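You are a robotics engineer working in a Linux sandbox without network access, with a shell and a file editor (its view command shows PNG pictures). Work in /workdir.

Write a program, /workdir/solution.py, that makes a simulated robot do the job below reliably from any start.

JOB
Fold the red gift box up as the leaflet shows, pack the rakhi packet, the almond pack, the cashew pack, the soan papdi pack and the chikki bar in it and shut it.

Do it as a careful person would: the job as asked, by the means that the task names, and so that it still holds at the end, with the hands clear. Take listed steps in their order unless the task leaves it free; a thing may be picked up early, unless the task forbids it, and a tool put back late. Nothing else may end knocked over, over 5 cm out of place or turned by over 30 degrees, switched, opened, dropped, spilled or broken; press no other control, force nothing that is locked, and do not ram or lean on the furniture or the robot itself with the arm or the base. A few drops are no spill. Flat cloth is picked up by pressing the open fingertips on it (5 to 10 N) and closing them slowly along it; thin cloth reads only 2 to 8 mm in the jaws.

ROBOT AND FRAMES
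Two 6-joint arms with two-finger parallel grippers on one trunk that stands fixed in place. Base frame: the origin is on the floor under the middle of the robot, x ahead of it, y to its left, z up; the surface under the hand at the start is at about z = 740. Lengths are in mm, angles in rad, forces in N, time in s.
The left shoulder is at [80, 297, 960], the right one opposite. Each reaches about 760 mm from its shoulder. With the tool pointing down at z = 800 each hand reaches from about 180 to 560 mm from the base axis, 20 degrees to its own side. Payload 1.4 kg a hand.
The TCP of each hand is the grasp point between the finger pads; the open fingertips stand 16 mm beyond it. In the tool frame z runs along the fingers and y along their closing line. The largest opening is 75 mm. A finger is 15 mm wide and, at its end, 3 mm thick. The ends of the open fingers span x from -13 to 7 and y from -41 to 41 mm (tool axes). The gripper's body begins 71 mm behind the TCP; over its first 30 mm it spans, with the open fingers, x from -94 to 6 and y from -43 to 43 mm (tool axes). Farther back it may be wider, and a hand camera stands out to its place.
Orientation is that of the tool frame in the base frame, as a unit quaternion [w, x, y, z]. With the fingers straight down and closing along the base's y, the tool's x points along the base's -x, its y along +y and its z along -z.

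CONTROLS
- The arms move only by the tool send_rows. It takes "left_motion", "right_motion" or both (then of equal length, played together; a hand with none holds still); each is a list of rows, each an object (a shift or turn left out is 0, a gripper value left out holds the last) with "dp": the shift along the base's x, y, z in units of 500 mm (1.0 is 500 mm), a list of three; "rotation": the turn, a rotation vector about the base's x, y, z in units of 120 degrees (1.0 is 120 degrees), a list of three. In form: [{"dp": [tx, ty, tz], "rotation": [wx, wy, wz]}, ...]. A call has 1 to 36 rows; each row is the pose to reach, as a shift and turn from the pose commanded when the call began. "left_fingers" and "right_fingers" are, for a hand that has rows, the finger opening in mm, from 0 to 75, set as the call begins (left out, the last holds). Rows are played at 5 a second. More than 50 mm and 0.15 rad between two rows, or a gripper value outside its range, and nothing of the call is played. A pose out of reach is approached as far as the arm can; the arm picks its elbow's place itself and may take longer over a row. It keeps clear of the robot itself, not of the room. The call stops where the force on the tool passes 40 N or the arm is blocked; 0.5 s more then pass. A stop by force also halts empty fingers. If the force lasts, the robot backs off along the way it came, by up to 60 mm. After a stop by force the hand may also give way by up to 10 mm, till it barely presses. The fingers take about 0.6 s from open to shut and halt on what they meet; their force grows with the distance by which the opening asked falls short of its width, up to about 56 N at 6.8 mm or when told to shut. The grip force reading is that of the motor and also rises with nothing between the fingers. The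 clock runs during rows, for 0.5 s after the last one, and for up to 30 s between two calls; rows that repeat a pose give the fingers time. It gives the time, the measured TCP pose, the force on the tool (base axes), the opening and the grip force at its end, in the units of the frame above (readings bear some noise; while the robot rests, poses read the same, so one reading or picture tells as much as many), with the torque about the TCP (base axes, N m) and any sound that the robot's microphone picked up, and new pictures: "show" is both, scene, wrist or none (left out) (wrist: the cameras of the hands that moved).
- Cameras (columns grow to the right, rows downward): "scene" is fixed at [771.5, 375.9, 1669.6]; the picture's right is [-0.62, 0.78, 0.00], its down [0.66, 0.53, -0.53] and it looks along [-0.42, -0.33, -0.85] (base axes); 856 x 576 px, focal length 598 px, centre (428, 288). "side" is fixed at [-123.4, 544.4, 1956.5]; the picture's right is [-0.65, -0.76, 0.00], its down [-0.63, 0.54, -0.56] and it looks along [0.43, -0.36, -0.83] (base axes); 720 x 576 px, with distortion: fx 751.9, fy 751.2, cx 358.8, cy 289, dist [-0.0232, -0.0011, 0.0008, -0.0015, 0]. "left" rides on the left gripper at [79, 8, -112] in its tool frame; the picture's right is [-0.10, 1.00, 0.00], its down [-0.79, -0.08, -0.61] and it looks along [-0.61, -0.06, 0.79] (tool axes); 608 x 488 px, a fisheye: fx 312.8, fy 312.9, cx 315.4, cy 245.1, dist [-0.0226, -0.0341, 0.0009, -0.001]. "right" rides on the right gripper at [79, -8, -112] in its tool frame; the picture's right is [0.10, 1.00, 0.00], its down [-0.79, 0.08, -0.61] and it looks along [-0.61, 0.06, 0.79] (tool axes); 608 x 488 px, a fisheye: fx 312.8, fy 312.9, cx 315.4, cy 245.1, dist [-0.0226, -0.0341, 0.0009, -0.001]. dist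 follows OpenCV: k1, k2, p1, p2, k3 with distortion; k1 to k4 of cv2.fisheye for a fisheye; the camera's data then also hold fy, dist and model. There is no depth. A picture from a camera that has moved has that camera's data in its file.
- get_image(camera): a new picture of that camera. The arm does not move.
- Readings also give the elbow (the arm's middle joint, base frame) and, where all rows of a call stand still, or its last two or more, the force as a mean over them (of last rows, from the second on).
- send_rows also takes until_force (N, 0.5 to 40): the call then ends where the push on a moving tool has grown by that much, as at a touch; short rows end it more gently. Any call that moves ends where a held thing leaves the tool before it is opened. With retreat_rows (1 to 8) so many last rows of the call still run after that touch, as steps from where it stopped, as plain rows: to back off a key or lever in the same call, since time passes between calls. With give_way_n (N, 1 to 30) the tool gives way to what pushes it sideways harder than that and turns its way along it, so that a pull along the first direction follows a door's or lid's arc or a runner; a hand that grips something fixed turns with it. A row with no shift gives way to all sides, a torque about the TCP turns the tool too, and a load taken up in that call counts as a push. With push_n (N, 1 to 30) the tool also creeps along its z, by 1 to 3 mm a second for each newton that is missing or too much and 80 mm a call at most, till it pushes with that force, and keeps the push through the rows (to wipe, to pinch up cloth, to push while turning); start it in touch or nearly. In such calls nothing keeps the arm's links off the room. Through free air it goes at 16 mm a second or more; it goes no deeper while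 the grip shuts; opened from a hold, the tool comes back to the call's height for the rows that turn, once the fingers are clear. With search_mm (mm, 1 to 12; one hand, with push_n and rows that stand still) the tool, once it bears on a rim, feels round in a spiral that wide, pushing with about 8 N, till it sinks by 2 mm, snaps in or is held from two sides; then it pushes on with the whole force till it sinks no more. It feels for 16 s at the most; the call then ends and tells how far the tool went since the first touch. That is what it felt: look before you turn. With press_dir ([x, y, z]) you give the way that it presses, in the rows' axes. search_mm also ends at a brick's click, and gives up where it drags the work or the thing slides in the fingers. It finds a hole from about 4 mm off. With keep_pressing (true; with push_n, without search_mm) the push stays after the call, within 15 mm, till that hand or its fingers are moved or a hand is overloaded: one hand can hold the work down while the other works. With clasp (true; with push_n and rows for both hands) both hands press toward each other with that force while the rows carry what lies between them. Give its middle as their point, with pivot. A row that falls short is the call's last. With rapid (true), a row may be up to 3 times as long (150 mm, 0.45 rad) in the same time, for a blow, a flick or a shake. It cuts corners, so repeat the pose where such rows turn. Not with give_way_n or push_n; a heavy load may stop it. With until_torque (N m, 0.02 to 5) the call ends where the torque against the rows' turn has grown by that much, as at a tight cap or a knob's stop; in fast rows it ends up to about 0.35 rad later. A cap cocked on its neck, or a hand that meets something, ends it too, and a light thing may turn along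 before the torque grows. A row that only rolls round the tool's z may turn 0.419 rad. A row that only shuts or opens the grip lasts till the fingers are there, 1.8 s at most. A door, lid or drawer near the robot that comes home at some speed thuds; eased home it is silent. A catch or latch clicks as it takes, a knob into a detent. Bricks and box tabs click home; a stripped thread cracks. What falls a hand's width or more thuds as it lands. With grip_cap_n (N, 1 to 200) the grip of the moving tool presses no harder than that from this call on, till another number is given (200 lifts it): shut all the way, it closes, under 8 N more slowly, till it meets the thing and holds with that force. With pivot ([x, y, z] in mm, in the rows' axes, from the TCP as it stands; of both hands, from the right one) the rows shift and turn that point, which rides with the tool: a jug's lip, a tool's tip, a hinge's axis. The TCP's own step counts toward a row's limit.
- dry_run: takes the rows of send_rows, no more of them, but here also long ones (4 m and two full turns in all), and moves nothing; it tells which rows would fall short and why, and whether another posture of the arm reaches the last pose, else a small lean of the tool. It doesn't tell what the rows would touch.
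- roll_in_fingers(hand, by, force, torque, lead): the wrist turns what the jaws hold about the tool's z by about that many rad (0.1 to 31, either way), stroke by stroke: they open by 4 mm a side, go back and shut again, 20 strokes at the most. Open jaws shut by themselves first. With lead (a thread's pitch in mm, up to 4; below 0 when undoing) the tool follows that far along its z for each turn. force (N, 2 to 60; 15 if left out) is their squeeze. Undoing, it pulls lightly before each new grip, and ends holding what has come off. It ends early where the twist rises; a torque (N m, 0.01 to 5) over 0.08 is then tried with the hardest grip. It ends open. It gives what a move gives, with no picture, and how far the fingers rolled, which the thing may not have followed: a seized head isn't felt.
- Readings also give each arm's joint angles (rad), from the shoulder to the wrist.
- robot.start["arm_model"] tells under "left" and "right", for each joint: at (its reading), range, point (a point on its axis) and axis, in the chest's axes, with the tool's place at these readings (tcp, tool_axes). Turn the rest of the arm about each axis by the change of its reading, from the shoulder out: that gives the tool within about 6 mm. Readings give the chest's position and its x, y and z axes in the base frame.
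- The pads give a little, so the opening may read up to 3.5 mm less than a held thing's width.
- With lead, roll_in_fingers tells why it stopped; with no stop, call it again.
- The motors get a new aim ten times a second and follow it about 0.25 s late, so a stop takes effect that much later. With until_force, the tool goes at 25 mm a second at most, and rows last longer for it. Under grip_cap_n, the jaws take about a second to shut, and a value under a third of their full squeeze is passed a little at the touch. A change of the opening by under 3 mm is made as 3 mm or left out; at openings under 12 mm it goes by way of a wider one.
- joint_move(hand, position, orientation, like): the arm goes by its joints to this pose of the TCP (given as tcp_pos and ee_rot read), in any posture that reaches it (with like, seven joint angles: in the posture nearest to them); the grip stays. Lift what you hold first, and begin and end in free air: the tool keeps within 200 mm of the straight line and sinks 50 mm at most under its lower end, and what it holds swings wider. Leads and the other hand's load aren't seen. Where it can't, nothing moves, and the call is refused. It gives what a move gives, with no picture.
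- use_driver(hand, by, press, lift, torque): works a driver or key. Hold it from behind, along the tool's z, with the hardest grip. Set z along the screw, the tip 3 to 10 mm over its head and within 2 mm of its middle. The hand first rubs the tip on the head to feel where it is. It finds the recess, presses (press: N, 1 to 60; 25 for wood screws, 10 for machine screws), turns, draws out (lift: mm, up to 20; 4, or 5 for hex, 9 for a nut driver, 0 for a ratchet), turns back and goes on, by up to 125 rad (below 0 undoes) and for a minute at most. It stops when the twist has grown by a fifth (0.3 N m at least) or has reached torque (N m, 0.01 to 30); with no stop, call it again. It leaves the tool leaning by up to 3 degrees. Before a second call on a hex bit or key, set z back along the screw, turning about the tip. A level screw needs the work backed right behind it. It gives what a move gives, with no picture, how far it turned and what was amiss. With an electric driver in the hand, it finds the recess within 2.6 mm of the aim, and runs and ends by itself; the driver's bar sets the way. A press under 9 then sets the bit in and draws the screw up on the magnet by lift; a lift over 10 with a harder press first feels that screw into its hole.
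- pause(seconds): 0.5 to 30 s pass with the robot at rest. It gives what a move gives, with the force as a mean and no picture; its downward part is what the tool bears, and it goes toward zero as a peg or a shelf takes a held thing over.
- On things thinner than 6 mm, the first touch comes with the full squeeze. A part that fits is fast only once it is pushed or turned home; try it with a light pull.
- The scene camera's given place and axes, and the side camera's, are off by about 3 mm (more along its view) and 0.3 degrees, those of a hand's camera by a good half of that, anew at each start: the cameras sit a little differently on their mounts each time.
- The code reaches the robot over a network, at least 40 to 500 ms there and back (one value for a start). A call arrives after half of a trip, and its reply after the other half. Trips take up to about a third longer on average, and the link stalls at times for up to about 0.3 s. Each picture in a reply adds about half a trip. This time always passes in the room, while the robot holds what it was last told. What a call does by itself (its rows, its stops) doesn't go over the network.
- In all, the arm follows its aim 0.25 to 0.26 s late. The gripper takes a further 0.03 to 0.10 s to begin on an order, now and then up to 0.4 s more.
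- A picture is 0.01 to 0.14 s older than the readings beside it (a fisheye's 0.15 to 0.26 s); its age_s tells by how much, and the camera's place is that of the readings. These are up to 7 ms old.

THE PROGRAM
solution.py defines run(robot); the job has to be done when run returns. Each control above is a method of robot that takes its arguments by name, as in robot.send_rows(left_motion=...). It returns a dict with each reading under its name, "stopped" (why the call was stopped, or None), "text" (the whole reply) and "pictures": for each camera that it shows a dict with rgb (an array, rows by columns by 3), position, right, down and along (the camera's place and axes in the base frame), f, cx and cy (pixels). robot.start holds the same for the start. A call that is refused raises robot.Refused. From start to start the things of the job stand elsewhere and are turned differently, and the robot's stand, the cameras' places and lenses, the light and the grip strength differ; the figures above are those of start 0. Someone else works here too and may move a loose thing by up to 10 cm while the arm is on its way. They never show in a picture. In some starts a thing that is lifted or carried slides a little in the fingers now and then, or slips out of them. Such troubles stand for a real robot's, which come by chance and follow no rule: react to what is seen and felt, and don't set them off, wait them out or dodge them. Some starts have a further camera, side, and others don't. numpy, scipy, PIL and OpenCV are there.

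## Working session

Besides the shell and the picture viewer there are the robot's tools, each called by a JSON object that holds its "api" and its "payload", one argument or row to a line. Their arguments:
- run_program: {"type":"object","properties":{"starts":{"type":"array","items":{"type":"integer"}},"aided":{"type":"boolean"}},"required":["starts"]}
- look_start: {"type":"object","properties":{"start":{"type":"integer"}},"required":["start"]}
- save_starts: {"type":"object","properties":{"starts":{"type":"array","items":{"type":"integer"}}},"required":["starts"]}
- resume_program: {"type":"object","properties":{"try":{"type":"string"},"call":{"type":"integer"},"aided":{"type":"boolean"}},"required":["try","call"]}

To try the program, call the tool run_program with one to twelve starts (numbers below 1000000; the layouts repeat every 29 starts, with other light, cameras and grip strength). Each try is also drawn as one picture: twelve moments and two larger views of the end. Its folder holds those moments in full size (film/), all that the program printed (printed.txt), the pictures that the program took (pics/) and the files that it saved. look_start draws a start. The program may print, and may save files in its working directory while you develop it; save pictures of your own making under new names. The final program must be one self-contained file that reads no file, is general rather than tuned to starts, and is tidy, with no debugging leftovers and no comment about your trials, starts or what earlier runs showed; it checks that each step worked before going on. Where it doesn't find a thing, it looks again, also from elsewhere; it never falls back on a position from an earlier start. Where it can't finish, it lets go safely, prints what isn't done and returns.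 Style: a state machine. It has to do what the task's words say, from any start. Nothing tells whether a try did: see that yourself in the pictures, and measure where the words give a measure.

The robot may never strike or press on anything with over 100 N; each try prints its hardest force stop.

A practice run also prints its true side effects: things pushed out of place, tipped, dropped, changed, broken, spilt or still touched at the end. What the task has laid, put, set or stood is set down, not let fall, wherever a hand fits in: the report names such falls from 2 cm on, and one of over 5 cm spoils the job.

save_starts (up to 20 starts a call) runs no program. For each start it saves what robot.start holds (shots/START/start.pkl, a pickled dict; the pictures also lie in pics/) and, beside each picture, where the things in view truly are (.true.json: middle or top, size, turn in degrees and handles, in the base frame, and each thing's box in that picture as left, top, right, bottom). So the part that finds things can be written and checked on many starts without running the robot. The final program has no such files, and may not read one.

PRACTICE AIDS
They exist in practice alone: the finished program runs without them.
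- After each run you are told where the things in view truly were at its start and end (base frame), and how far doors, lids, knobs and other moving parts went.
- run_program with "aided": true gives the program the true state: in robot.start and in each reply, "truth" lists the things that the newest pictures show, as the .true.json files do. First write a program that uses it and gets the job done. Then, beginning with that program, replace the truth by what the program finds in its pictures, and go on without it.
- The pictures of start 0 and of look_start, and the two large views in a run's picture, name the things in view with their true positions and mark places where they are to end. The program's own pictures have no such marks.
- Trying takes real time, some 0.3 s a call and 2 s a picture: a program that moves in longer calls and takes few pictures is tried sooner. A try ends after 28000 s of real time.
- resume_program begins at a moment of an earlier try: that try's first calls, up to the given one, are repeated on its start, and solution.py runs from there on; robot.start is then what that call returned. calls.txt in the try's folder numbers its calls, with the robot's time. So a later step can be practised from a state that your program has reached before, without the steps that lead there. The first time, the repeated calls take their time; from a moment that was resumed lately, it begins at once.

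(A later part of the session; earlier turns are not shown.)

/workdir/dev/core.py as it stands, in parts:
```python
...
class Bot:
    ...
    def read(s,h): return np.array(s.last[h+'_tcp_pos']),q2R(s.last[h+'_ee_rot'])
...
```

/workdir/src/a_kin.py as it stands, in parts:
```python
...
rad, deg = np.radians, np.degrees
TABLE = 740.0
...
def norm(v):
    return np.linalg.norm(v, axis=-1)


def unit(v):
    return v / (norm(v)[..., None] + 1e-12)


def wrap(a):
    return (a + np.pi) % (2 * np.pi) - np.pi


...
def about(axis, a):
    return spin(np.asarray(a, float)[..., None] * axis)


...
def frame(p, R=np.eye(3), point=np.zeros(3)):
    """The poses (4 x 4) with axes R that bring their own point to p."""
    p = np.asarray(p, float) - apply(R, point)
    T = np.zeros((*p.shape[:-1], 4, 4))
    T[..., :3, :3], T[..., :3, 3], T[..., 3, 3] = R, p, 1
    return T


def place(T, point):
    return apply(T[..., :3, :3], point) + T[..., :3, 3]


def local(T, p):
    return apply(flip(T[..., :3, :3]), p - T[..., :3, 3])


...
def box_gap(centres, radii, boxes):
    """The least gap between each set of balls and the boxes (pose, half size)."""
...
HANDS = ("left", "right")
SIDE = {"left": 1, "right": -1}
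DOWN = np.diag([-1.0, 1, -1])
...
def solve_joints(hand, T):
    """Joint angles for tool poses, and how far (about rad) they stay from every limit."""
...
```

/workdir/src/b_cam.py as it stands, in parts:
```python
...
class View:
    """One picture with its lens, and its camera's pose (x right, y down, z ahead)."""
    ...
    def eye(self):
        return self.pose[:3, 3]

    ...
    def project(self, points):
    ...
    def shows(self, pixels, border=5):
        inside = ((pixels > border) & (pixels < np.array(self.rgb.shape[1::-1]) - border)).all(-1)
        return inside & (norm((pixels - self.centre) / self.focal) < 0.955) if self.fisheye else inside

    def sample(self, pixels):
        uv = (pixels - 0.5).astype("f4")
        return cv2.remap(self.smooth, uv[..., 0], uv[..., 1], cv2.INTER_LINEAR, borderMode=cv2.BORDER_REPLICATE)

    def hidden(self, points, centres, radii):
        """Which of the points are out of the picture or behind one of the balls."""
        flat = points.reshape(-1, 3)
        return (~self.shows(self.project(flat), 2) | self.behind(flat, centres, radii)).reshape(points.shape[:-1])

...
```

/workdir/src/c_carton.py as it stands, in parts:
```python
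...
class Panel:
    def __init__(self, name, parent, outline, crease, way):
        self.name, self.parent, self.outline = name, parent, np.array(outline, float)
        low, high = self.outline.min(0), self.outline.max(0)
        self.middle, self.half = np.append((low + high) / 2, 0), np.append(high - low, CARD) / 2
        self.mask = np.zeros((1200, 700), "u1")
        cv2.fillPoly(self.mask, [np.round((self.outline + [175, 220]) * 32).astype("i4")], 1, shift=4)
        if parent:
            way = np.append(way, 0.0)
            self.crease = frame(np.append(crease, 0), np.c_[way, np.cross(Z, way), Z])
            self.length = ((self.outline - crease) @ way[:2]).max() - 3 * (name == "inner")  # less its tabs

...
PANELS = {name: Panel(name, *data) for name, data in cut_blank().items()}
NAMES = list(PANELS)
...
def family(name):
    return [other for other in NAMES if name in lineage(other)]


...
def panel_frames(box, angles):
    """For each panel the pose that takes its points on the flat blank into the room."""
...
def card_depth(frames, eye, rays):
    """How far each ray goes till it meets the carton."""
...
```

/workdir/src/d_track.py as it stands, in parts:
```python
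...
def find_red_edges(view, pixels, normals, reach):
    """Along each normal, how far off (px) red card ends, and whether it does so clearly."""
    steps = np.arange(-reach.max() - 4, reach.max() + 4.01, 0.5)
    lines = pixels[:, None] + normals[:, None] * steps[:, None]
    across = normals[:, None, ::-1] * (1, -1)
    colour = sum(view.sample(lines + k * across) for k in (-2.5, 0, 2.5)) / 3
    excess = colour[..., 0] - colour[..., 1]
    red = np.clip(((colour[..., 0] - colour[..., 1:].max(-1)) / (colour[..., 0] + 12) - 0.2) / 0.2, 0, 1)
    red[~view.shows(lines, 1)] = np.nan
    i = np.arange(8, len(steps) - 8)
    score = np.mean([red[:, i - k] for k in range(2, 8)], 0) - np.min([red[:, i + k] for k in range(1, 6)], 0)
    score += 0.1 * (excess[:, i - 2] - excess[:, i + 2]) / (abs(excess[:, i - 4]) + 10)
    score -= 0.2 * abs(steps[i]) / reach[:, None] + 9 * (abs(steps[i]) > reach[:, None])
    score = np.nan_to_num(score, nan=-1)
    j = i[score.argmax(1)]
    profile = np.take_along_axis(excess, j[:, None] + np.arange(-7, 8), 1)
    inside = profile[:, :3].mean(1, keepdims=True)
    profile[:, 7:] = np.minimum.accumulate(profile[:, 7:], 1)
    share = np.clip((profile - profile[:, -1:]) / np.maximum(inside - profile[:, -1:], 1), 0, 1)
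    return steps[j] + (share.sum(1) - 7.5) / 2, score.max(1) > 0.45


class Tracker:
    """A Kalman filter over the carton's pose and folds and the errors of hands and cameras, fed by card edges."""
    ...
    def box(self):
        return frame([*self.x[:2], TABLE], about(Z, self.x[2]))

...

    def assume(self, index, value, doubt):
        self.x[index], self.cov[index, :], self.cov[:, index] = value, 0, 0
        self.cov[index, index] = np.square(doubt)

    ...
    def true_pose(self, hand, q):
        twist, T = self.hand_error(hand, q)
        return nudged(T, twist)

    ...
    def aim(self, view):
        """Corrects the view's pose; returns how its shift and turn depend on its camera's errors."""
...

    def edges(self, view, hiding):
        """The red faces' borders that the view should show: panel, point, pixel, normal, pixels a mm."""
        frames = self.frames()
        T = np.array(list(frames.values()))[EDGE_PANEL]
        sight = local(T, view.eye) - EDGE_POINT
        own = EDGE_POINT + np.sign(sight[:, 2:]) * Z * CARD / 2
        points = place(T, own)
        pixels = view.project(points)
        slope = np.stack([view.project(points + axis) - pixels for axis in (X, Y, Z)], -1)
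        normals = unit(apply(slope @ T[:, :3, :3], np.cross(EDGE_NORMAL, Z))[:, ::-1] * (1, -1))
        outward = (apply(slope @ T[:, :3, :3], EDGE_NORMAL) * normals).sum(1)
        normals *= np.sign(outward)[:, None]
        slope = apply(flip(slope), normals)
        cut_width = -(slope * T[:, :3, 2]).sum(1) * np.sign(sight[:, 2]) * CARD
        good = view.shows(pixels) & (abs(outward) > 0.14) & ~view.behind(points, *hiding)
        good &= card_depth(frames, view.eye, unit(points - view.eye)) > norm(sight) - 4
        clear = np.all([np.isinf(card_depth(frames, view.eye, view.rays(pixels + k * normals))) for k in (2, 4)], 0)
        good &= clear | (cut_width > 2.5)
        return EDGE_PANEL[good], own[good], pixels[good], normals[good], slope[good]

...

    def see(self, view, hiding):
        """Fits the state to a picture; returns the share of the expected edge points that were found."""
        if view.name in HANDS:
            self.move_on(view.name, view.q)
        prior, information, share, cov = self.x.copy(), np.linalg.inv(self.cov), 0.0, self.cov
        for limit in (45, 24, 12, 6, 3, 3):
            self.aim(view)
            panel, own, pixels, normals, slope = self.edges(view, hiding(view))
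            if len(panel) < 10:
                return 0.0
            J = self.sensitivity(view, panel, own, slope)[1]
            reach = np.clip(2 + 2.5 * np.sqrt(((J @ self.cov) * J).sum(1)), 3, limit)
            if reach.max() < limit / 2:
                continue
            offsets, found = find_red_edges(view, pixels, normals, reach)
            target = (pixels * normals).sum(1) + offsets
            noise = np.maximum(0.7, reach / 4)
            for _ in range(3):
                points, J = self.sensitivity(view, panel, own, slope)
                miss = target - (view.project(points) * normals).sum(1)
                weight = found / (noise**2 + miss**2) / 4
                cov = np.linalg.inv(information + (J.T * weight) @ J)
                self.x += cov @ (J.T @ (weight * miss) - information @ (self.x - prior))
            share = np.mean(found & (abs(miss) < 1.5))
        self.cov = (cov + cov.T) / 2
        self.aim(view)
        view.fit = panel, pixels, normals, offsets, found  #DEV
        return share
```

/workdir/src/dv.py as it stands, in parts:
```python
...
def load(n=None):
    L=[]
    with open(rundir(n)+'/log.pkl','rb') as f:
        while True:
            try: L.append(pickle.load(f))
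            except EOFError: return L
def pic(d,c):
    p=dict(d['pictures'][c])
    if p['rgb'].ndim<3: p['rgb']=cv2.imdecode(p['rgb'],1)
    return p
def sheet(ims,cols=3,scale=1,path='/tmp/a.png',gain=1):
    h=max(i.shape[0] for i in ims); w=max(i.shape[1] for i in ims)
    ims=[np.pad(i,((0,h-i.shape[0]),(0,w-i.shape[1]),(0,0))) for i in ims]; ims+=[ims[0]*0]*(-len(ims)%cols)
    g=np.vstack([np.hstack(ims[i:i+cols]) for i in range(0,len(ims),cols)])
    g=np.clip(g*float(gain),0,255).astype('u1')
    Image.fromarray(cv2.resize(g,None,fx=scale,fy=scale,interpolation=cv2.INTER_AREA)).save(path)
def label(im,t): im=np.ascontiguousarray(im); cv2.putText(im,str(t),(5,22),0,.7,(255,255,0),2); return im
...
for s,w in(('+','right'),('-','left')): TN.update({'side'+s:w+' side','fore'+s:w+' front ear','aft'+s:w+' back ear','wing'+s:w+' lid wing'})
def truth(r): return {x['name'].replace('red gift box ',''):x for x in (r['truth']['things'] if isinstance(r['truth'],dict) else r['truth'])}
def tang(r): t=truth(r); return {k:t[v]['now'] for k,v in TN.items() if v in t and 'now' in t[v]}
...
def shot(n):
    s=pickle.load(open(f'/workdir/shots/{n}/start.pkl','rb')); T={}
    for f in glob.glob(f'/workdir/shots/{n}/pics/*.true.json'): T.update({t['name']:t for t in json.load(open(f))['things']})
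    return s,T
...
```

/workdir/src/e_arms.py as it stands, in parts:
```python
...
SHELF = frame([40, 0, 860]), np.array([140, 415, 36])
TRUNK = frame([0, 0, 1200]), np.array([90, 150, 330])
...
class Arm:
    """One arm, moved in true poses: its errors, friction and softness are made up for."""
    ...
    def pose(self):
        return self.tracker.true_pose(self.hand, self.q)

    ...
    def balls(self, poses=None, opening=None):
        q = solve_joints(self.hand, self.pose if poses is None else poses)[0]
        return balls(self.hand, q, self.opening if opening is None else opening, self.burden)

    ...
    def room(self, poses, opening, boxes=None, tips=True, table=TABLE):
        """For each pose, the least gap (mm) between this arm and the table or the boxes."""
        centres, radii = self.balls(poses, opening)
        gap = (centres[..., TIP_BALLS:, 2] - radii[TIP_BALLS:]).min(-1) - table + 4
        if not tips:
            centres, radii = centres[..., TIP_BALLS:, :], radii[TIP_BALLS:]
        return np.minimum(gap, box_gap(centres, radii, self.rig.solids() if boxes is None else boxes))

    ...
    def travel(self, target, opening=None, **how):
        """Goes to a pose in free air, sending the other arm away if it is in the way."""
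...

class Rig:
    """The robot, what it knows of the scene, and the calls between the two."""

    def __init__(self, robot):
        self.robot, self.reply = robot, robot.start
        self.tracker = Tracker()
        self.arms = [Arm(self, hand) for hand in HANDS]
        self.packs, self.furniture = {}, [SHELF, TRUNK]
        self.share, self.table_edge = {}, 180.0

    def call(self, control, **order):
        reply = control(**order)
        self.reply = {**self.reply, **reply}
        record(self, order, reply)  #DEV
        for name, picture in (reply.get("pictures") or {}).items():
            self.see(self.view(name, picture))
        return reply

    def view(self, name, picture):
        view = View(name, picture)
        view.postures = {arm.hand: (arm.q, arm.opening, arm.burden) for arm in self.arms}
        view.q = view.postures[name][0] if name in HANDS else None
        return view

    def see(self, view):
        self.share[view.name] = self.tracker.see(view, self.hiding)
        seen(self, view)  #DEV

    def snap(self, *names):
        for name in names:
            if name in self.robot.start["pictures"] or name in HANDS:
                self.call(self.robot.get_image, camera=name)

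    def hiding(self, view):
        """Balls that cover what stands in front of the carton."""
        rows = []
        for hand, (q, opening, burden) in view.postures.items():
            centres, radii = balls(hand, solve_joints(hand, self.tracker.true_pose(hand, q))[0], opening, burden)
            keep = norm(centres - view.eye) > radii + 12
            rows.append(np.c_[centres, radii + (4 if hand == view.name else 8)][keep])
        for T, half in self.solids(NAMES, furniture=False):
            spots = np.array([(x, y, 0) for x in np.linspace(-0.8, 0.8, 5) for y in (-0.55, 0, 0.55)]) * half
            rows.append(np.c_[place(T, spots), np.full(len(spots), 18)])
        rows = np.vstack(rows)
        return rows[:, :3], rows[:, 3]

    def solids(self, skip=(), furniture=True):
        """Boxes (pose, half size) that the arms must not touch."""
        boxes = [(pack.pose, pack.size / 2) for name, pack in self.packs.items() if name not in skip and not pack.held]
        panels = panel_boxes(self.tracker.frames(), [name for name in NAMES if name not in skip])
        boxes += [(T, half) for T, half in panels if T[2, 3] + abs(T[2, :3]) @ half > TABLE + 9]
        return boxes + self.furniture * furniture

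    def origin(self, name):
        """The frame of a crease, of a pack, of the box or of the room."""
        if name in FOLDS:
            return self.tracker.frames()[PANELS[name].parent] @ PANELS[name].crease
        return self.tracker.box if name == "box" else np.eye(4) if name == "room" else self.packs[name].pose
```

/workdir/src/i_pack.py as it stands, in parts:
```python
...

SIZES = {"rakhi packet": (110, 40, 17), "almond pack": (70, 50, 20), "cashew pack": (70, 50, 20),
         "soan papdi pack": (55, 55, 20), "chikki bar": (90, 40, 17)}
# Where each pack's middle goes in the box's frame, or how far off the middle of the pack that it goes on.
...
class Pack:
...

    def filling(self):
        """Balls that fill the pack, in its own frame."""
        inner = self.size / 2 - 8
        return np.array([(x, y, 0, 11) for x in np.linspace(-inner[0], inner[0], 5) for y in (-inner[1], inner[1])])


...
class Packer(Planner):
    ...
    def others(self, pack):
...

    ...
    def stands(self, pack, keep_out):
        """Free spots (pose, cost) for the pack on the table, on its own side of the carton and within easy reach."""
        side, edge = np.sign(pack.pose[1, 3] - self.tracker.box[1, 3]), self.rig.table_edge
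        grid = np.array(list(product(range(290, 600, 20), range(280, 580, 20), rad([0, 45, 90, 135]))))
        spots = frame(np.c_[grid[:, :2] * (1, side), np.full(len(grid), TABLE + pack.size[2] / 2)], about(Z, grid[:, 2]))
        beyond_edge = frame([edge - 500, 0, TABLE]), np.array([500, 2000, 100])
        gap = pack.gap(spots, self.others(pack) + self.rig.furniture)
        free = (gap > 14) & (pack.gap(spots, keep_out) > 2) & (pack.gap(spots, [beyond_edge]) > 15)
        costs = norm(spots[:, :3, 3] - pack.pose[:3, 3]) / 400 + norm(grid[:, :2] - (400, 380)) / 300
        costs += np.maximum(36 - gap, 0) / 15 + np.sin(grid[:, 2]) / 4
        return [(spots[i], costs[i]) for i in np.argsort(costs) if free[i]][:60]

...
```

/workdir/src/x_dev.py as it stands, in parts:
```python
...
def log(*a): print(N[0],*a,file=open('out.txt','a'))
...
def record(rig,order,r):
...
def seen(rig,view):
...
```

View /tmp/a.png

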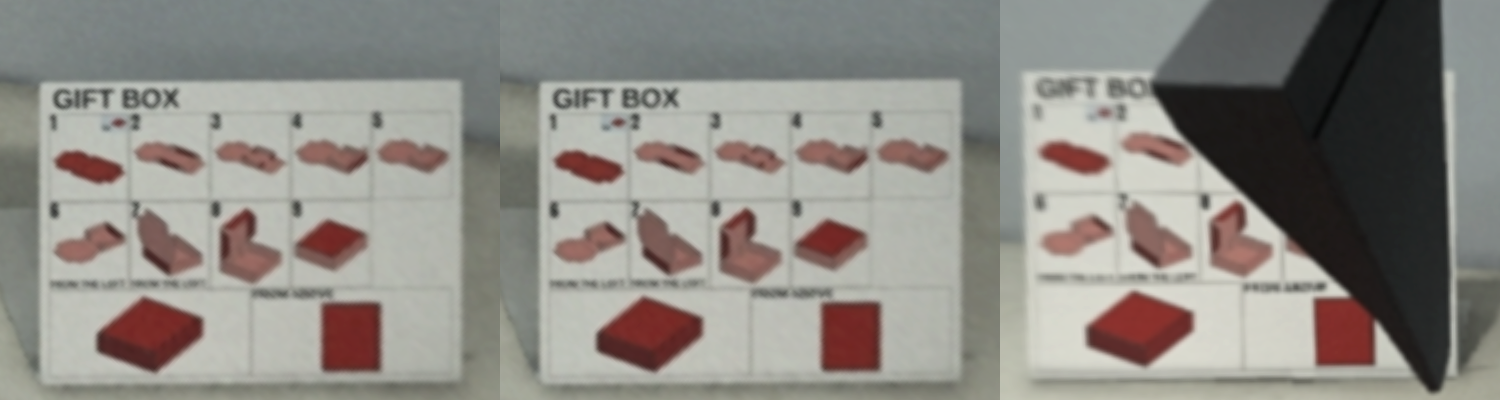

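```bash
cd /workdir/src && python3 - <<'E'
s=open('b_cam.py').read()
a=s.index('    def hidden(self')
s=s[:a]+'''    def colours(self, points):
        """The picture's colours at points of the room."""
        return self.sample(self.project(points.reshape(len(points), -1, 3))).reshape(points.shape)

    def behind(self, points, centres, radii, boxes):
        """Which of the points lie behind one of the balls or boxes."""
        way, to = points - self.eye, (centres - self.eye).astype("f4")
        along = unit(way).astype("f4") @ to.T
        entry = np.sqrt(np.maximum((to**2).sum(1) - radii**2, 0)).astype("f4")
        hidden = ((along > entry) & (along - radii.astype("f4") < norm(way)[:, None])).any(1)
        for T, half in boxes:
            faces = (np.array([[-half], [half]]) - local(T, self.eye)) / (way @ T[:3, :3] + 1e-9)
            enters, leaves = faces.min(0).max(1), faces.max(0).min(1)
            hidden |= (enters < leaves) & (enters > 0) & (enters < 1)
        return hidden


def redness(colour):
    return (colour[..., 0] - colour[..., 1:].max(-1)) / (colour[..., 0] + 12)


'''
open('b_cam.py','w').write(s)
s=open('d_track.py').read()
s=s.replace('''np.clip(((colour[..., 0] - colour[..., 1:].max(-1)) / (colour[..., 0] + 12) - 0.2) / 0.2, 0, 1)''','np.clip(redness(colour) / 0.2 - 1, 0, 1)')
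s=s.replace('''    def assume(self, index''','''    def snapshot(self):
        return self.x.copy(), self.cov.copy(), dict(self.seen_at)

    def restore(self, snapshot):
        self.x, self.cov, self.seen_at = (part.copy() for part in snapshot)

    def assume(self, index''',1)
s=s.replace('def edges(self, view, hiding):','def edges(self, view, hidden):').replace('~view.behind(points, *hiding)','~hidden(view, points)')
s=s.replace('''    def see(self, view, hiding):
        """Fits the state to a picture; returns the share of the expected edge points that were found."""''','''    def see(self, view, hidden):
        """Fits the state to a picture; returns how many edge points were found and how many were expected."""''')
s=s.replace("prior, information, share, cov = self.x.copy(), np.linalg.inv(self.cov), 0.0, self.cov","prior, information = self.x.copy(), np.linalg.inv(self.cov)")
s=s.replace("self.edges(view, hiding(view))","self.edges(view, hidden)").replace("return 0.0\n","return 0, 0\n")
s=s.replace("            share = np.mean(found & (abs(miss) < 1.5))\n","").replace("        return share\n","        return np.sum(found & (abs(miss) < 1.5)), len(found)\n")
open('d_track.py','w').write(s)
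s=open('e_arms.py').read()
a=s.index('class Rig:'); b=s.index('    def solids(')
s=s[:a]+'''class Rig:
    """The robot, what it knows of the scene, and the calls between the two."""

    def __init__(self, robot):
        self.robot, self.reply = robot, robot.start
        self.tracker = Tracker()
        self.arms = [Arm(self, hand) for hand in HANDS]
        self.packs, self.furniture, self.table_edge = {}, {"shelf": SHELF, "trunk": TRUNK}, None
        self.fixed_cameras = [name for name in ("scene", "side") if name in robot.start["pictures"]]
        self.views = [self.view(name, picture) for name, picture in robot.start["pictures"].items()]
        self.tracking = False

    def call(self, control, **order):
        reply = control(**order)
        self.reply = {**self.reply, **reply}
        record(self, order, reply)  #DEV
        for name, picture in (reply.get("pictures") or {}).items():
            self.views = self.views[-15:] + [self.view(name, picture)]
            if self.tracking:
                self.see(self.views[-1])
        return reply

    def view(self, name, picture):
        view = View(name, picture)
        view.postures = {arm.hand: (arm.q, arm.opening, arm.burden) for arm in self.arms}
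        view.q = view.postures[name][0] if name in HANDS else None
        self.tracker.aim(view)
        return view

    def see(self, view):
        """Lets a picture correct what is known, unless it does not show the carton as expected."""
        view.before = self.tracker.snapshot()
        view.found, view.expected = self.tracker.see(view, self.hidden)
        view.differs = view.found < 0.55 * view.expected - 4
        if view.differs or view.expected == 0:
            self.tracker.restore(view.before)
            self.tracker.aim(view)
        seen(self, view)  #DEV

    def snap(self, *names):
        """New pictures of these cameras and of the fixed ones."""
        names = [*names, *self.fixed_cameras]
        for name in names:
            self.call(self.robot.get_image, camera=name)
        return self.views[-len(names):]

    def hidden(self, view, points, skip=()):
        """Which points the view cannot show for the arms, the furniture or the packs."""
        rows = []
        for hand, (q, opening, burden) in view.postures.items():
            centres, radii = balls(hand, solve_joints(hand, self.tracker.true_pose(hand, q))[0], opening, burden)
            keep = norm(centres - view.eye) > radii + 12
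            rows.append(np.c_[centres, radii + (4 if hand == view.name else 8)][keep])
        boxes = [(T, half + 4) for T, half in self.solids(NAMES + ["trunk", "wall", *skip])]
        rows, flat = np.vstack(rows), points.reshape(-1, 3)
        hidden = ~view.shows(view.project(flat), 2)
        hidden[~hidden] = view.behind(flat[~hidden], rows[:, :3], rows[:, 3], boxes)
        return hidden.reshape(points.shape[:-1])

'''+s[b:]
s=s.replace("def solids(self, skip=(), furniture=True):","def solids(self, skip=()):").replace("return boxes + self.furniture * furniture","return boxes + [box for name, box in self.furniture.items() if name not in skip]")
open('e_arms.py','w').write(s)
E
cat > j_see.py <<'E'
from i_pack import *  #DEV
# ---------------------------------------------------------------- finding things

LOOKOUTS = ((380, 110, 980, 12), (420, 330, 1010, 28), (320, 300, 950, -10))  # x, y outward, z, tilt ahead
# The hue of each pack (degrees, against the table's colour): middle, spread; least and most saturation.
HUES = {"rakhi packet": (80, 12, 0.3, 2), "soan papdi pack": (140, 35, 0.1, 2), "chikki bar": (48, 16, 0.45, 2),
        "almond pack": (22, 20, 0.12, 0.55)}
# The leaflet's board, and spots (along, up) on its red pictures and on the white between them.
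BOARD, BOARD_LEAN = np.array([420.0, 297]), rad(28)
PICTURES = [(a, 222) for a in range(-162, 163, 81)] + [(a, 134) for a in range(-81, 163, 81)]
PICTURES += [(a + b, 45 + c) for a in (-101, 101) for b, c in ((-18, 0), (18, 0), (0, 18), (0, -18))]
BLANKS = [(a, b) for a in range(-162, 163, 81) for b in (183, 275)] + [(a, 45) for a in (-180, -40, 20, 185)]
BLANKS += [(-162, 134), (-140, 90), (140, 95)]


def ground(xs, ys, step, z=TABLE):
    """A level grid of points."""
    return np.stack(np.meshgrid(np.arange(*xs, step), np.arange(*ys, step), [z], indexing="ij"), -1)[:, :, 0]


def lattice(*spans):
    """All combinations of offsets, each from minus its span to plus its span in so many steps."""
    return np.array(list(product(*(np.linspace(-span, span, count) if count > 1 else [0] for span, count in spans))))


def level_poses(places):
    """The poses for rows of x, y, z and heading."""
    return frame(places[..., :3], about(Z, places[..., 3]))


def heading_of(T):
    return np.arctan2(T[1, 0], T[0, 0])


def ramp(value, low, high):
    return np.clip((value - low) / (high - low), 0, 1)


def stencil(polygons, heading, step):
    """A square mask of the polygons, turned about its middle."""
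    radius = int(max(norm(polygon).max() for polygon in polygons) / step) + 1
    mask = np.zeros((2 * radius + 1,) * 2, "u1")
    for polygon in polygons:
        corners = (polygon @ about(Z, heading)[:2, :2].T)[:, ::-1] / step + radius
        cv2.fillPoly(mask, [np.round(corners * 16).astype("i4")], 1, shift=4)
    return mask.astype("f4")


def best_matches(evidence, grid, headings, kernel):
    """For each heading the place (x, y, z, heading) where its kernel answers most, and that answer."""
    places, answers = [], []
    for heading in headings:
        answer = cv2.filter2D(evidence.astype("f4"), -1, kernel(heading), borderType=cv2.BORDER_CONSTANT)
        places.append([*grid.reshape(-1, 3)[answer.argmax()], heading])
        answers.append(answer.max())
    return np.array(places), np.array(answers)


def card_evidence(colour):
    """Plus one for red card, minus one for anything else that is not black."""
    return np.where(redness(colour) > 0.3, 1.0, -1.0 * (colour.max(-1) > 55))


def pack_evidence(name, tones):
    """How much each cell of a map of tones looks like the pack's top."""
    if name in HUES:
        hue, spread, least, most = HUES[name]
        off, saturation = abs(deg(np.arctan2(tones[..., 1], tones[..., 0])) - hue), norm(tones[..., :2])
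        return ramp(off, spread + 5, spread - 5) * ramp(saturation, least / 2, least) * ramp(saturation, most + 0.2, most)
    soft = cv2.GaussianBlur(tones, (0, 0), 2)
    print_contrast = cv2.GaussianBlur(abs(tones - soft)[..., 2], (0, 0), 1.5)
    return ramp(print_contrast, 0.025, 0.08) * ramp(norm(soft[..., :2]), 0.25, 0.15) * ramp(soft[..., 2], -0.7, -0.35)


class Finder:
    """Finds the carton, its folds, the packs and the furniture in pictures."""

    def __init__(self, rig):
        self.rig, self.tracker, self.white = rig, rig.tracker, {}

    def look_around(self, arms, lookouts=LOOKOUTS):
        views = []
        for arm, (x, y, z, tilt) in product(arms, lookouts):
            arm.travel(frame([x, y * SIDE[arm.hand], z], DOWN @ about(Y, -rad(tilt))), 75, rest=1, look=True)
            views.append(self.rig.views[-1])
        return self.rig.snap() + views

    def refit(self, views):
        """Fits the carton to the views; returns the share of its edges that they show where expected."""
        for view in views:
            self.rig.see(view)
        return sum(view.found for view in views) / max(sum(view.expected for view in views), 60)

    def find_carton(self, views):
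        """Looks for the carton, folded as it is thought to be, all over the table; tells whether it was found."""
        grid, angles, before = ground((100, 900), (-700, 700), 6), self.tracker.angles, self.tracker.snapshot()
        evidence = sum(card_evidence(view.colours(grid)) * ~self.rig.hidden(view, grid) for view in views)
        outlines = [place(T, np.pad(PANELS[name].outline, ((0, 0), (0, 1))))[:, :2]
                    for name, T in panel_frames(np.eye(4), angles).items()]
        headings = rad(np.arange(0, 360, 4))
        places, answers = best_matches(evidence, grid, headings, lambda heading: stencil(outlines, heading, 6))
        fits = []
        for _ in range(2):  # the blank's two ends look much alike
            x, y, _, heading = places[answers.argmax()]
            answers[abs(wrap(headings - heading)) < 0.8] = -np.inf
            self.tracker.restore(before)
            self.tracker.assume([0, 1, 2], [x, y, heading], [12, 12, 0.06])
            fits.append((self.refit(views), self.tracker.snapshot()))
        share, best = max(fits, key=lambda fit: fit[0])
        log("find_carton", [round(f[0], 2) for f in fits])  #DEV
        self.tracker.restore(best if share > 0.6 else before)
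        self.refit(views[:-1] if share > 0.6 else [])
        return share > 0.6

    def silhouette(self, view):
        """A function that tells how many square mm of red a set of panel frames explains in the view."""
        height, width = view.rgb.shape[:2]
        pixels = ground((1.5, width), (1.5, height), 3)[..., :2].swapaxes(0, 1)
        rays = view.rays(pixels)
        points = view.eye + rays * ((view.eye[2] - TABLE) / np.maximum(-rays[..., 2:], 0.15))
        evidence = card_evidence(view.sample(pixels)) * ~self.rig.hidden(view, points)
        evidence *= (3 * np.minimum(norm(points - view.eye), norm(self.tracker.box[:3, 3] - view.eye) + 200) / view.focal[0]) ** 2

        def explained(frames):
            mask = np.zeros(evidence.shape, "u1")
            for name, T in frames.items():
                corners = view.project(place(T, PANELS[name].rim)) / 3 - 0.5
                cv2.fillPoly(mask, [np.round(corners * 16).astype("i4")], 1, shift=4)
            return evidence[mask > 0].sum()

        return explained

    def scan_folds(self, views, names):
        """Tries all angles of these creases against the views' silhouettes; returns those that are not as thought."""
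        views, angles, changed = [self.silhouette(view) for view in views], self.tracker.angles, {}
        for name in names:
            low = -60 if name[:-1] in ("fore", "aft") else 0
            trials = np.append(angles[name], rad(np.arange(low, 121, 5)))
            gains = np.array([sum(explained(self.tracker.frames(**{**changed, name: angle})) for explained in views)
                              for angle in trials])
            area = sum(4 * PANELS[member].half[:2].prod() for member in family(name))
            gains = (gains - gains[0]) / area - 0.03 * abs(trials - trials[0])
            log("  scan", name, round(deg(trials[0])), "->", round(deg(trials[gains.argmax()])), round(gains.max(), 3))  #DEV
            if gains.max() > 0.12 and abs(trials[gains.argmax()] - trials[0]) > rad(8):
                changed[name] = trials[gains.argmax()]
        return changed

    def tones(self, view, points):
        """Colours against the table's, as logarithms: red over green, green over blue, and brightness."""
        c = np.log((view.colours(points) + 8) / (self.white[view.name] + 8))
        return np.stack([c[..., 0] - c[..., 1], c[..., 1] - c[..., 2], c.mean(-1)], -1)

    def learn_white(self, views):
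        grid, samples = ground((360, 620), (-380, 600), 12), {}
        for view in views:
            colours = view.colours(grid)[~self.rig.hidden(view, grid)]
            samples.setdefault(view.name, []).extend([*colours[redness(colours) < 0.2], (130, 130, 120)])
        self.white = {name: np.median(rows, 0).astype("f4") for name, rows in samples.items()}

    def table_border(self, views, grid):
        """The row of the grid at which the table's colour ends all along, and how clearly it does."""
        profile = np.zeros(len(grid) - 2)
        for view in views:
            tones = self.tones(view, grid) * (3, 3, 1)
            tones[self.rig.hidden(view, grid) | (tones[..., 0] > 0.5)] = np.nan
            steps = np.ma.masked_invalid(tones[2:] - tones[:-2])
            step = norm(np.ma.median(steps, 1).filled(0)) * ramp(steps[..., 0].count(1), 8, 30)
            profile += step / (step + 0.15)
        return grid[profile.argmax() + 1, 0], profile.max() - np.median(profile)

    def find_table(self, views):
        """Finds the table's near edge, and the wall at its right end."""
        edge, clearness = self.table_border(views, ground((120, 420), (-400, 600), 4))
        self.rig.table_edge = edge[0]
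        foot, wall_clearness = self.table_border(views, ground((edge[0], 720), (-760, -360), 4).swapaxes(0, 1))
        log("table", edge[0], round(clearness, 2), foot[1], round(wall_clearness, 2))  #DEV
        self.rig.furniture["wall"] = frame([500, foot[1] + 4 - 200, 1000]), np.array([700, 200, 700])
        return min(clearness, wall_clearness) > 0.6

    def find_leaflet(self, views):
        spots = np.array([(up * np.sin(BOARD_LEAN), a, up * np.cos(BOARD_LEAN)) for a, up in PICTURES + BLANKS])
        weights = np.r_[np.ones(len(PICTURES)), -np.ones(len(BLANKS))] / len(PICTURES)
        best = np.array([780, 0, TABLE, 0])
        for offsets in (lattice((260, 27), (500, 46), (0, 1), (0.8, 11)), lattice((20, 9), (20, 9), (0, 1), (0.16, 9))):
            points = place(level_poses(best + offsets)[:, None], spots)
            answers = sum((ramp(redness(view.colours(points)), 0.08, 0.2) * view.shows(view.project(points))) @ weights
                          for view in views)
            best = best + offsets[answers.argmax()]
        log("leaflet", best[:2], deg(best[3]), round(answers.max(), 2))  #DEV
        if answers.max() > 0.9:
            middle = frame(np.zeros(3), about(Y, BOARD_LEAN), (-20, 0, -BOARD[1] / 2))
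            self.rig.furniture["leaflet"] = level_poses(best) @ middle, np.array([26, *(BOARD / 2 + 6)])

    def fit_pack(self, pack, views):
        """Fits the pack's edges to the views near where it is thought to be; returns its pose and their sharpness."""
        spots, normals, frames = *pack.edges(), self.tracker.frames()
        best = np.append(pack.pose[:3, 3], heading_of(pack.pose))
        points, sights = place(pack.pose, spots), []
        for view in views:
            shown = ~self.rig.hidden(view, points, [pack.name])
            shown &= (spots[:, 2] > 0) | ((normals @ local(pack.pose, view.eye)) > norm(pack.size))
            shown &= card_depth(frames, view.eye, unit(points - view.eye)) > norm(points - view.eye) - 12
            if shown[spots[:, 2] > 0].mean() > 0.55:
                sights.append((view, shown, norm(best[:3] - view.eye) / view.focal[0]))
        if not sights:
            return pack.pose, 0.0
        for reach, turn, heights in ((12, 0.2, 1), (4, 0.06, 5), (1.5, 0.025, 5)):
            places = best + lattice((reach, 7), (reach, 7), (reach, heights), (turn, 5))
            poses, total, weight = level_poses(places)[:, None], 0, 0
            for view, shown, pixel in sights:
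                across = normals[shown] * max(reach / 4, 0.8 * pixel)
                inside, outside = (np.log(view.colours(place(poses, spots[shown] + s * across)) + 8) for s in (-1, 1))
                contrast = norm(inside - outside)
                total, weight = total + (contrast / (contrast + 0.25)).sum(1) / pixel, weight + shown.sum() / pixel
            sharpness = total / weight - 0.001 * (places[:, 2] - pack.pose[2, 3]) ** 2
            best = places[sharpness.argmax()]
        return level_poses(best), sharpness.max()

    def find_packs(self, views, names):
        """Looks for these packs all over the table; those that are not found are no longer known."""
        for name in names:
            self.rig.packs.pop(name, None)
        grid = ground((self.rig.table_edge - 30, 900), (-650, 750), 3, TABLE + 19)
        sights = [(self.tones(view, grid), ~self.rig.hidden(view, grid)) for view in views]
        for name in sorted(names, key=lambda name: [*HUES, name].index(name)):
            evidence = sum(pack_evidence(name, tones) * shown for tones, shown in sights)
            evidence /= np.maximum(sum(shown for _, shown in sights), min(len(views), 2))
            evidence *= box_gap(grid[..., None, :], 0, self.rig.solids(NAMES)) > 6
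            corners = np.array([(-1, -1), (1, -1), (1, 1), (-1, 1)]) * SIZES[name][:2] / 2

            def kernel(heading):
                outer = stencil([corners + 12 * np.sign(corners)], heading, 3)
                inner = cv2.erode(outer, cv2.getStructuringElement(cv2.MORPH_ELLIPSE, (9, 9)), borderValue=0)
                return inner / inner.sum() - 0.6 * (outer - inner) / (outer - inner).sum()

            places, answers = best_matches(evidence, grid, rad(np.arange(0, 180, 12)), kernel)
            pack = Pack(name, level_poses(places[answers.argmax()] - (0, 0, SIZES[name][2] / 2, 0)))
            pack.pose, sharpness = self.fit_pack(pack, views)
            pack.dev = answers.max(), sharpness  #DEV
            log("find_pack", name, pack.pose[:3, 3], round(answers.max(), 2), round(sharpness, 2))  #DEV
            if answers.max() > 0.2 and sharpness > 0.3:
                self.rig.packs[name] = pack


E
python3 - <<'E'
s=open('c_carton.py').read()
s=s.replace('''        self.mask = np.zeros''','''        corners = np.pad(self.outline, ((0, 0), (0, 1)))
        self.rim = np.vstack([np.linspace(a, b, int(norm(b - a) / 25) + 1, endpoint=False)
                              for a, b in zip(corners, np.roll(corners, -1, 0))])
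        self.mask = np.zeros''')
open('c_carton.py','w').write(s)
s=open('j_see.py').read()
s=s.replace('''[place(T, np.pad(PANELS[name].outline, ((0, 0), (0, 1))))[:, :2]
                    for name, T in''','[place(T, PANELS[name].rim)[:, :2] for name, T in')
open('j_see.py','w').write(s)
s=open('i_pack.py').read()
s=s.replace('''    def filling(self):''','''    def edges(self):
        """Points on the pack's upper and lower edges, and their outward normals."""
        rows = [(np.roll((s, along), axis), up, np.roll((s, 0), axis)) for axis, s, up in product((0, 1), (1, -1), (1, -1))
                for along in np.linspace(-0.85, 0.85, 7 if up > 0 else 4)]
        return np.array([(*p, up) for p, up, _ in rows]) * self.size / 2, np.array([(*n, 0.0) for _, _, n in rows])

    def filling(self):''').replace("self.others(pack) + self.rig.furniture)","self.others(pack) + list(self.rig.furniture.values()))")
open('i_pack.py','w').write(s)
E
cat > dr.py <<'E'
# offline replay helpers
from dv import *
import builtins
for k_ in('log','note','record','seen'): setattr(builtins,k_,lambda *a,**k:None)
from j_see import *
SURV=[58,59,62,65,66,69,71,75,78,83]
class Fake:
    def __init__(s,d): s.start={**d,'pictures':{c:pic(d,c) for c in d['pictures']}}
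def tpose(t): return frame(t['centre'],about(Z,rad(t['yaw'])))
def views_of(rig,L):
    V=[]
    for d in L:
        rig.reply=d
        for c in d['pictures']: v=rig.view(c,pic(d,c)); v.d=d; V.append(v)
    return V
def perr(p,t):
    m=90 if p.size[0]==p.size[1] else 180
    return p.pose[:3,3]-t['centre'],(deg(heading_of(p.pose))-t['yaw']+m/2)%m-m/2
E
cat > /tmp/v.py <<'E'
from dr import *
import builtins
out=[]; builtins.log=lambda *a: out.append(a)
def go(rig,V,T,n):
    out.clear(); f=Finder(rig); V.sort(key=lambda v:v.name in HANDS); tm=[time.time()]
    ok=f.find_carton(V); tm.append(time.time()); b=T['red gift box']; t=rig.tracker
    f.learn_white(V); f.find_leaflet(V); tm.append(time.time());  f.find_table(V); tm.append(time.time()); f.find_packs(V,list(SIZES)); tm.append(time.time())
    print(n,ok,t.x[:2]-b['centre'][:2],round(deg(wrap(t.x[2]-rad(b['yaw']))),1),*[' '.join(str(np.round(x,2).tolist()) for x in o[1:]) +' |' for o in out[:3]],np.diff(tm))
    print('    ',*[f"{k[:3]} {perr(p,T[k])[0].round().astype(int).tolist()} {perr(p,T[k])[1]:.0f} {p.dev[0]:.2f} {p.dev[1]:.2f};".replace(', ',',') if k in T else k[:3]+'?' for k,p in rig.packs.items()],[o for o in out[3:] if o[1] not in rig.packs] or '')
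for n in sys.argv[2:]:
    if sys.argv[1]=='s':
        L=load(f'40_{n}'); rig=Rig(Fake(L[0])); go(rig,views_of(rig,L),truth(L[0]),n)
    else:
        s,T=shot(n); rig=Rig(Fake(s)); go(rig,rig.views,T,n)
E
cp /tmp/v.py t8.py; python3 t8.py s 58 59 62 65 66 69 71 75 78 83
```

```text
58 True [-2.7 -2. ] 0.3 [0.91, 0.38] | [620.0, -139.44] 2.29 8.55 | 188.0 3.91 -492.0 4.87 | [3.4 2.5 0.4 4.5]
     rak [-3,-1,0] -0 0.78 0.63; soa [-2,-1,0] 0 0.48 0.54; chi [-3,-3,1] -1 0.75 0.50; alm [-2,-2,-1] -0 0.50 0.55; cas [-2,13,0] -90 0.58 0.37; 
59 True [ 0.7 -4.4] 0.1 [0.98, 0.47] | [685.0, -159.44] -18.33 8.61 | 240.0 3.43 -544.0 5.35 | [4.1 2.3 0.4 4.4]
     rak [1,-2,1] 0 0.73 0.60; soa [2,-3,0] -0 0.52 0.59; chi [-1,-5,0] -0 0.70 0.53; alm [2,-3,0] -1 0.39 0.63; cas [-10,-1,-1] -88 0.52 0.31; 
62 True [ 2.5 -1.2] -0.2 [0.94, 0.43] | [790.0, -50.56] -4.58 7.52 | 344.0 6.63 -492.0 3.79 | [4.3 2.4 0.4 4.2]
     rak [2,-1,0] -1 0.56 0.54; soa [3,0,0] -0 0.50 0.55; chi [2,-1,0] -1 0.71 0.56; alm [2,0,0] -0 0.46 0.61; cas [3,0,0] 0 0.64 0.64; 
65 True [-0.5  0.8] -0.5 [0.93, 0.42] | [665.0, 6.11] 9.17 8.82 | 240.0 5.62 -488.0 5.58 | [4.3 2.4 0.4 3.6]
     rak [-1,3,0] 0 0.69 0.62; soa [1,3,-1] 0 0.57 0.58; chi [-1,0,0] 0 0.76 0.56; alm [0,2,0] -0 0.35 0.66; cas [-1,2,0] -0 0.77 0.67; 
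66 True [-2.8 -0.6] 0.2 [0.98, 0.43] | [645.0, -176.67] 6.88 8.2 | 380.0 1.52 -640.0 3.55 | [4.1 1.9 0.3 3.1]
     rak [-2,-1,0] -0 0.77 0.52; soa [-1,0,0] -1 0.54 0.53; chi [-4,0,1] -1 0.76 0.49; alm [-1,1,0] -0 0.45 0.58; [('find_pack', 'cashew pack', array([631.5, -47.2, 748.2]), np.float32(0.2), np.float64(0.17))]
69 True [ 0.1 -2. ] -0.5 [0.95, 0.45] | [780.0, -110.0] 9.17 8.77 | 292.0 6.57 -540.0 4.73 | [3.6 2.2 0.4 4. ]
     rak [1,-1,0] 0 0.73 0.55; soa [1,0,0] -0 0.58 0.62; chi [-1,-3,0] -1 0.73 0.53; alm [0,-1,0] -0 0.56 0.62; cas [-12,2,0] -90 0.63 0.37; 
71 True [-1.3 -3.2] -0.3 [0.97, 0.44] | [805.0, 38.33] 9.17 7.96 | 336.0 7.4 -492.0 5.79 | [4.2 2.2 0.3 3.1]
     rak [-4,-2,0] 0 0.79 0.58; soa [-5,-11,-1] -3 0.42 0.39; chi [0,-2,0] 0 0.75 0.52; alm [-4,-1,0] -1 0.51 0.59; cas [-14,-10,0] 89 0.56 0.35; 
75 True [-2.9 -2.9] -0.3 [0.94, 0.41] | [735.0, 110.0] 6.88 7.04 | 236.0 5.73 -444.0 5.39 | [3.2 2.  0.4 3.3]
     rak [-2,-2,0] 0 0.73 0.58; soa [-2,-2,0] -0 0.54 0.60; chi [-3,-3,0] 0 0.72 0.53; alm [-2,-1,-2] 0 0.45 0.55; cas [-9,8,0] 89 0.52 0.34; 
78 True [ 3.8 -4.3] 0.7 [0.97, 0.45] | [740.0, 8.89] 6.88 7.87 | 292.0 6.26 -544.0 4.47 | [3.  1.8 0.3 3.2]
     rak [2,-4,0] -0 0.72 0.61; soa [3,-4,0] 1 0.54 0.58; chi [4,-4,0] 0 0.66 0.52; alm [2,-3,0] 0 0.52 0.67; cas [2,-3,0] -0 0.55 0.54; 
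83 True [-1.  -3.2] 0.2 [0.97, 0.45] | [720.0, -132.22] -16.04 8.8 | 288.0 6.43 -592.0 4.34 | [4.3 2.  0.3 4.8]
     rak [-1,-2,0] -0 0.69 0.52; soa [-2,-2,0] -0 0.52 0.52; chi [-1,-3,2] 2 0.79 0.49; alm [-1,-2,0] 0 0.39 0.54; cas [0,-3,0] -0 0.46 0.45; 
```

```bash
cd /workdir/src && cat > /tmp/v.py <<'E'
from dr import *
L=load(f'40_66'); rig=Rig(Fake(L[0])); V=views_of(rig,L); f=Finder(rig); V.sort(key=lambda v:v.name in HANDS); f.find_carton(V); f.learn_white(V)
g=ground((100,700),(-700,600),4)[::-1,::-1]
ims=[]
for v in V:
    c=v.colours(g); h=rig.hidden(v,g); c[h]=c[h]*.5+(0,0,90); c[[int((700-x)/4) for x in(180,)],::3]=(0,255,0); ims.append(label(c.astype('u1'),v.name))
sheet(ims,4,1.3)
E
PYTHONPATH=$PYTHONPATH:. python3 /tmp/v.py
```

```text
(no output)
```

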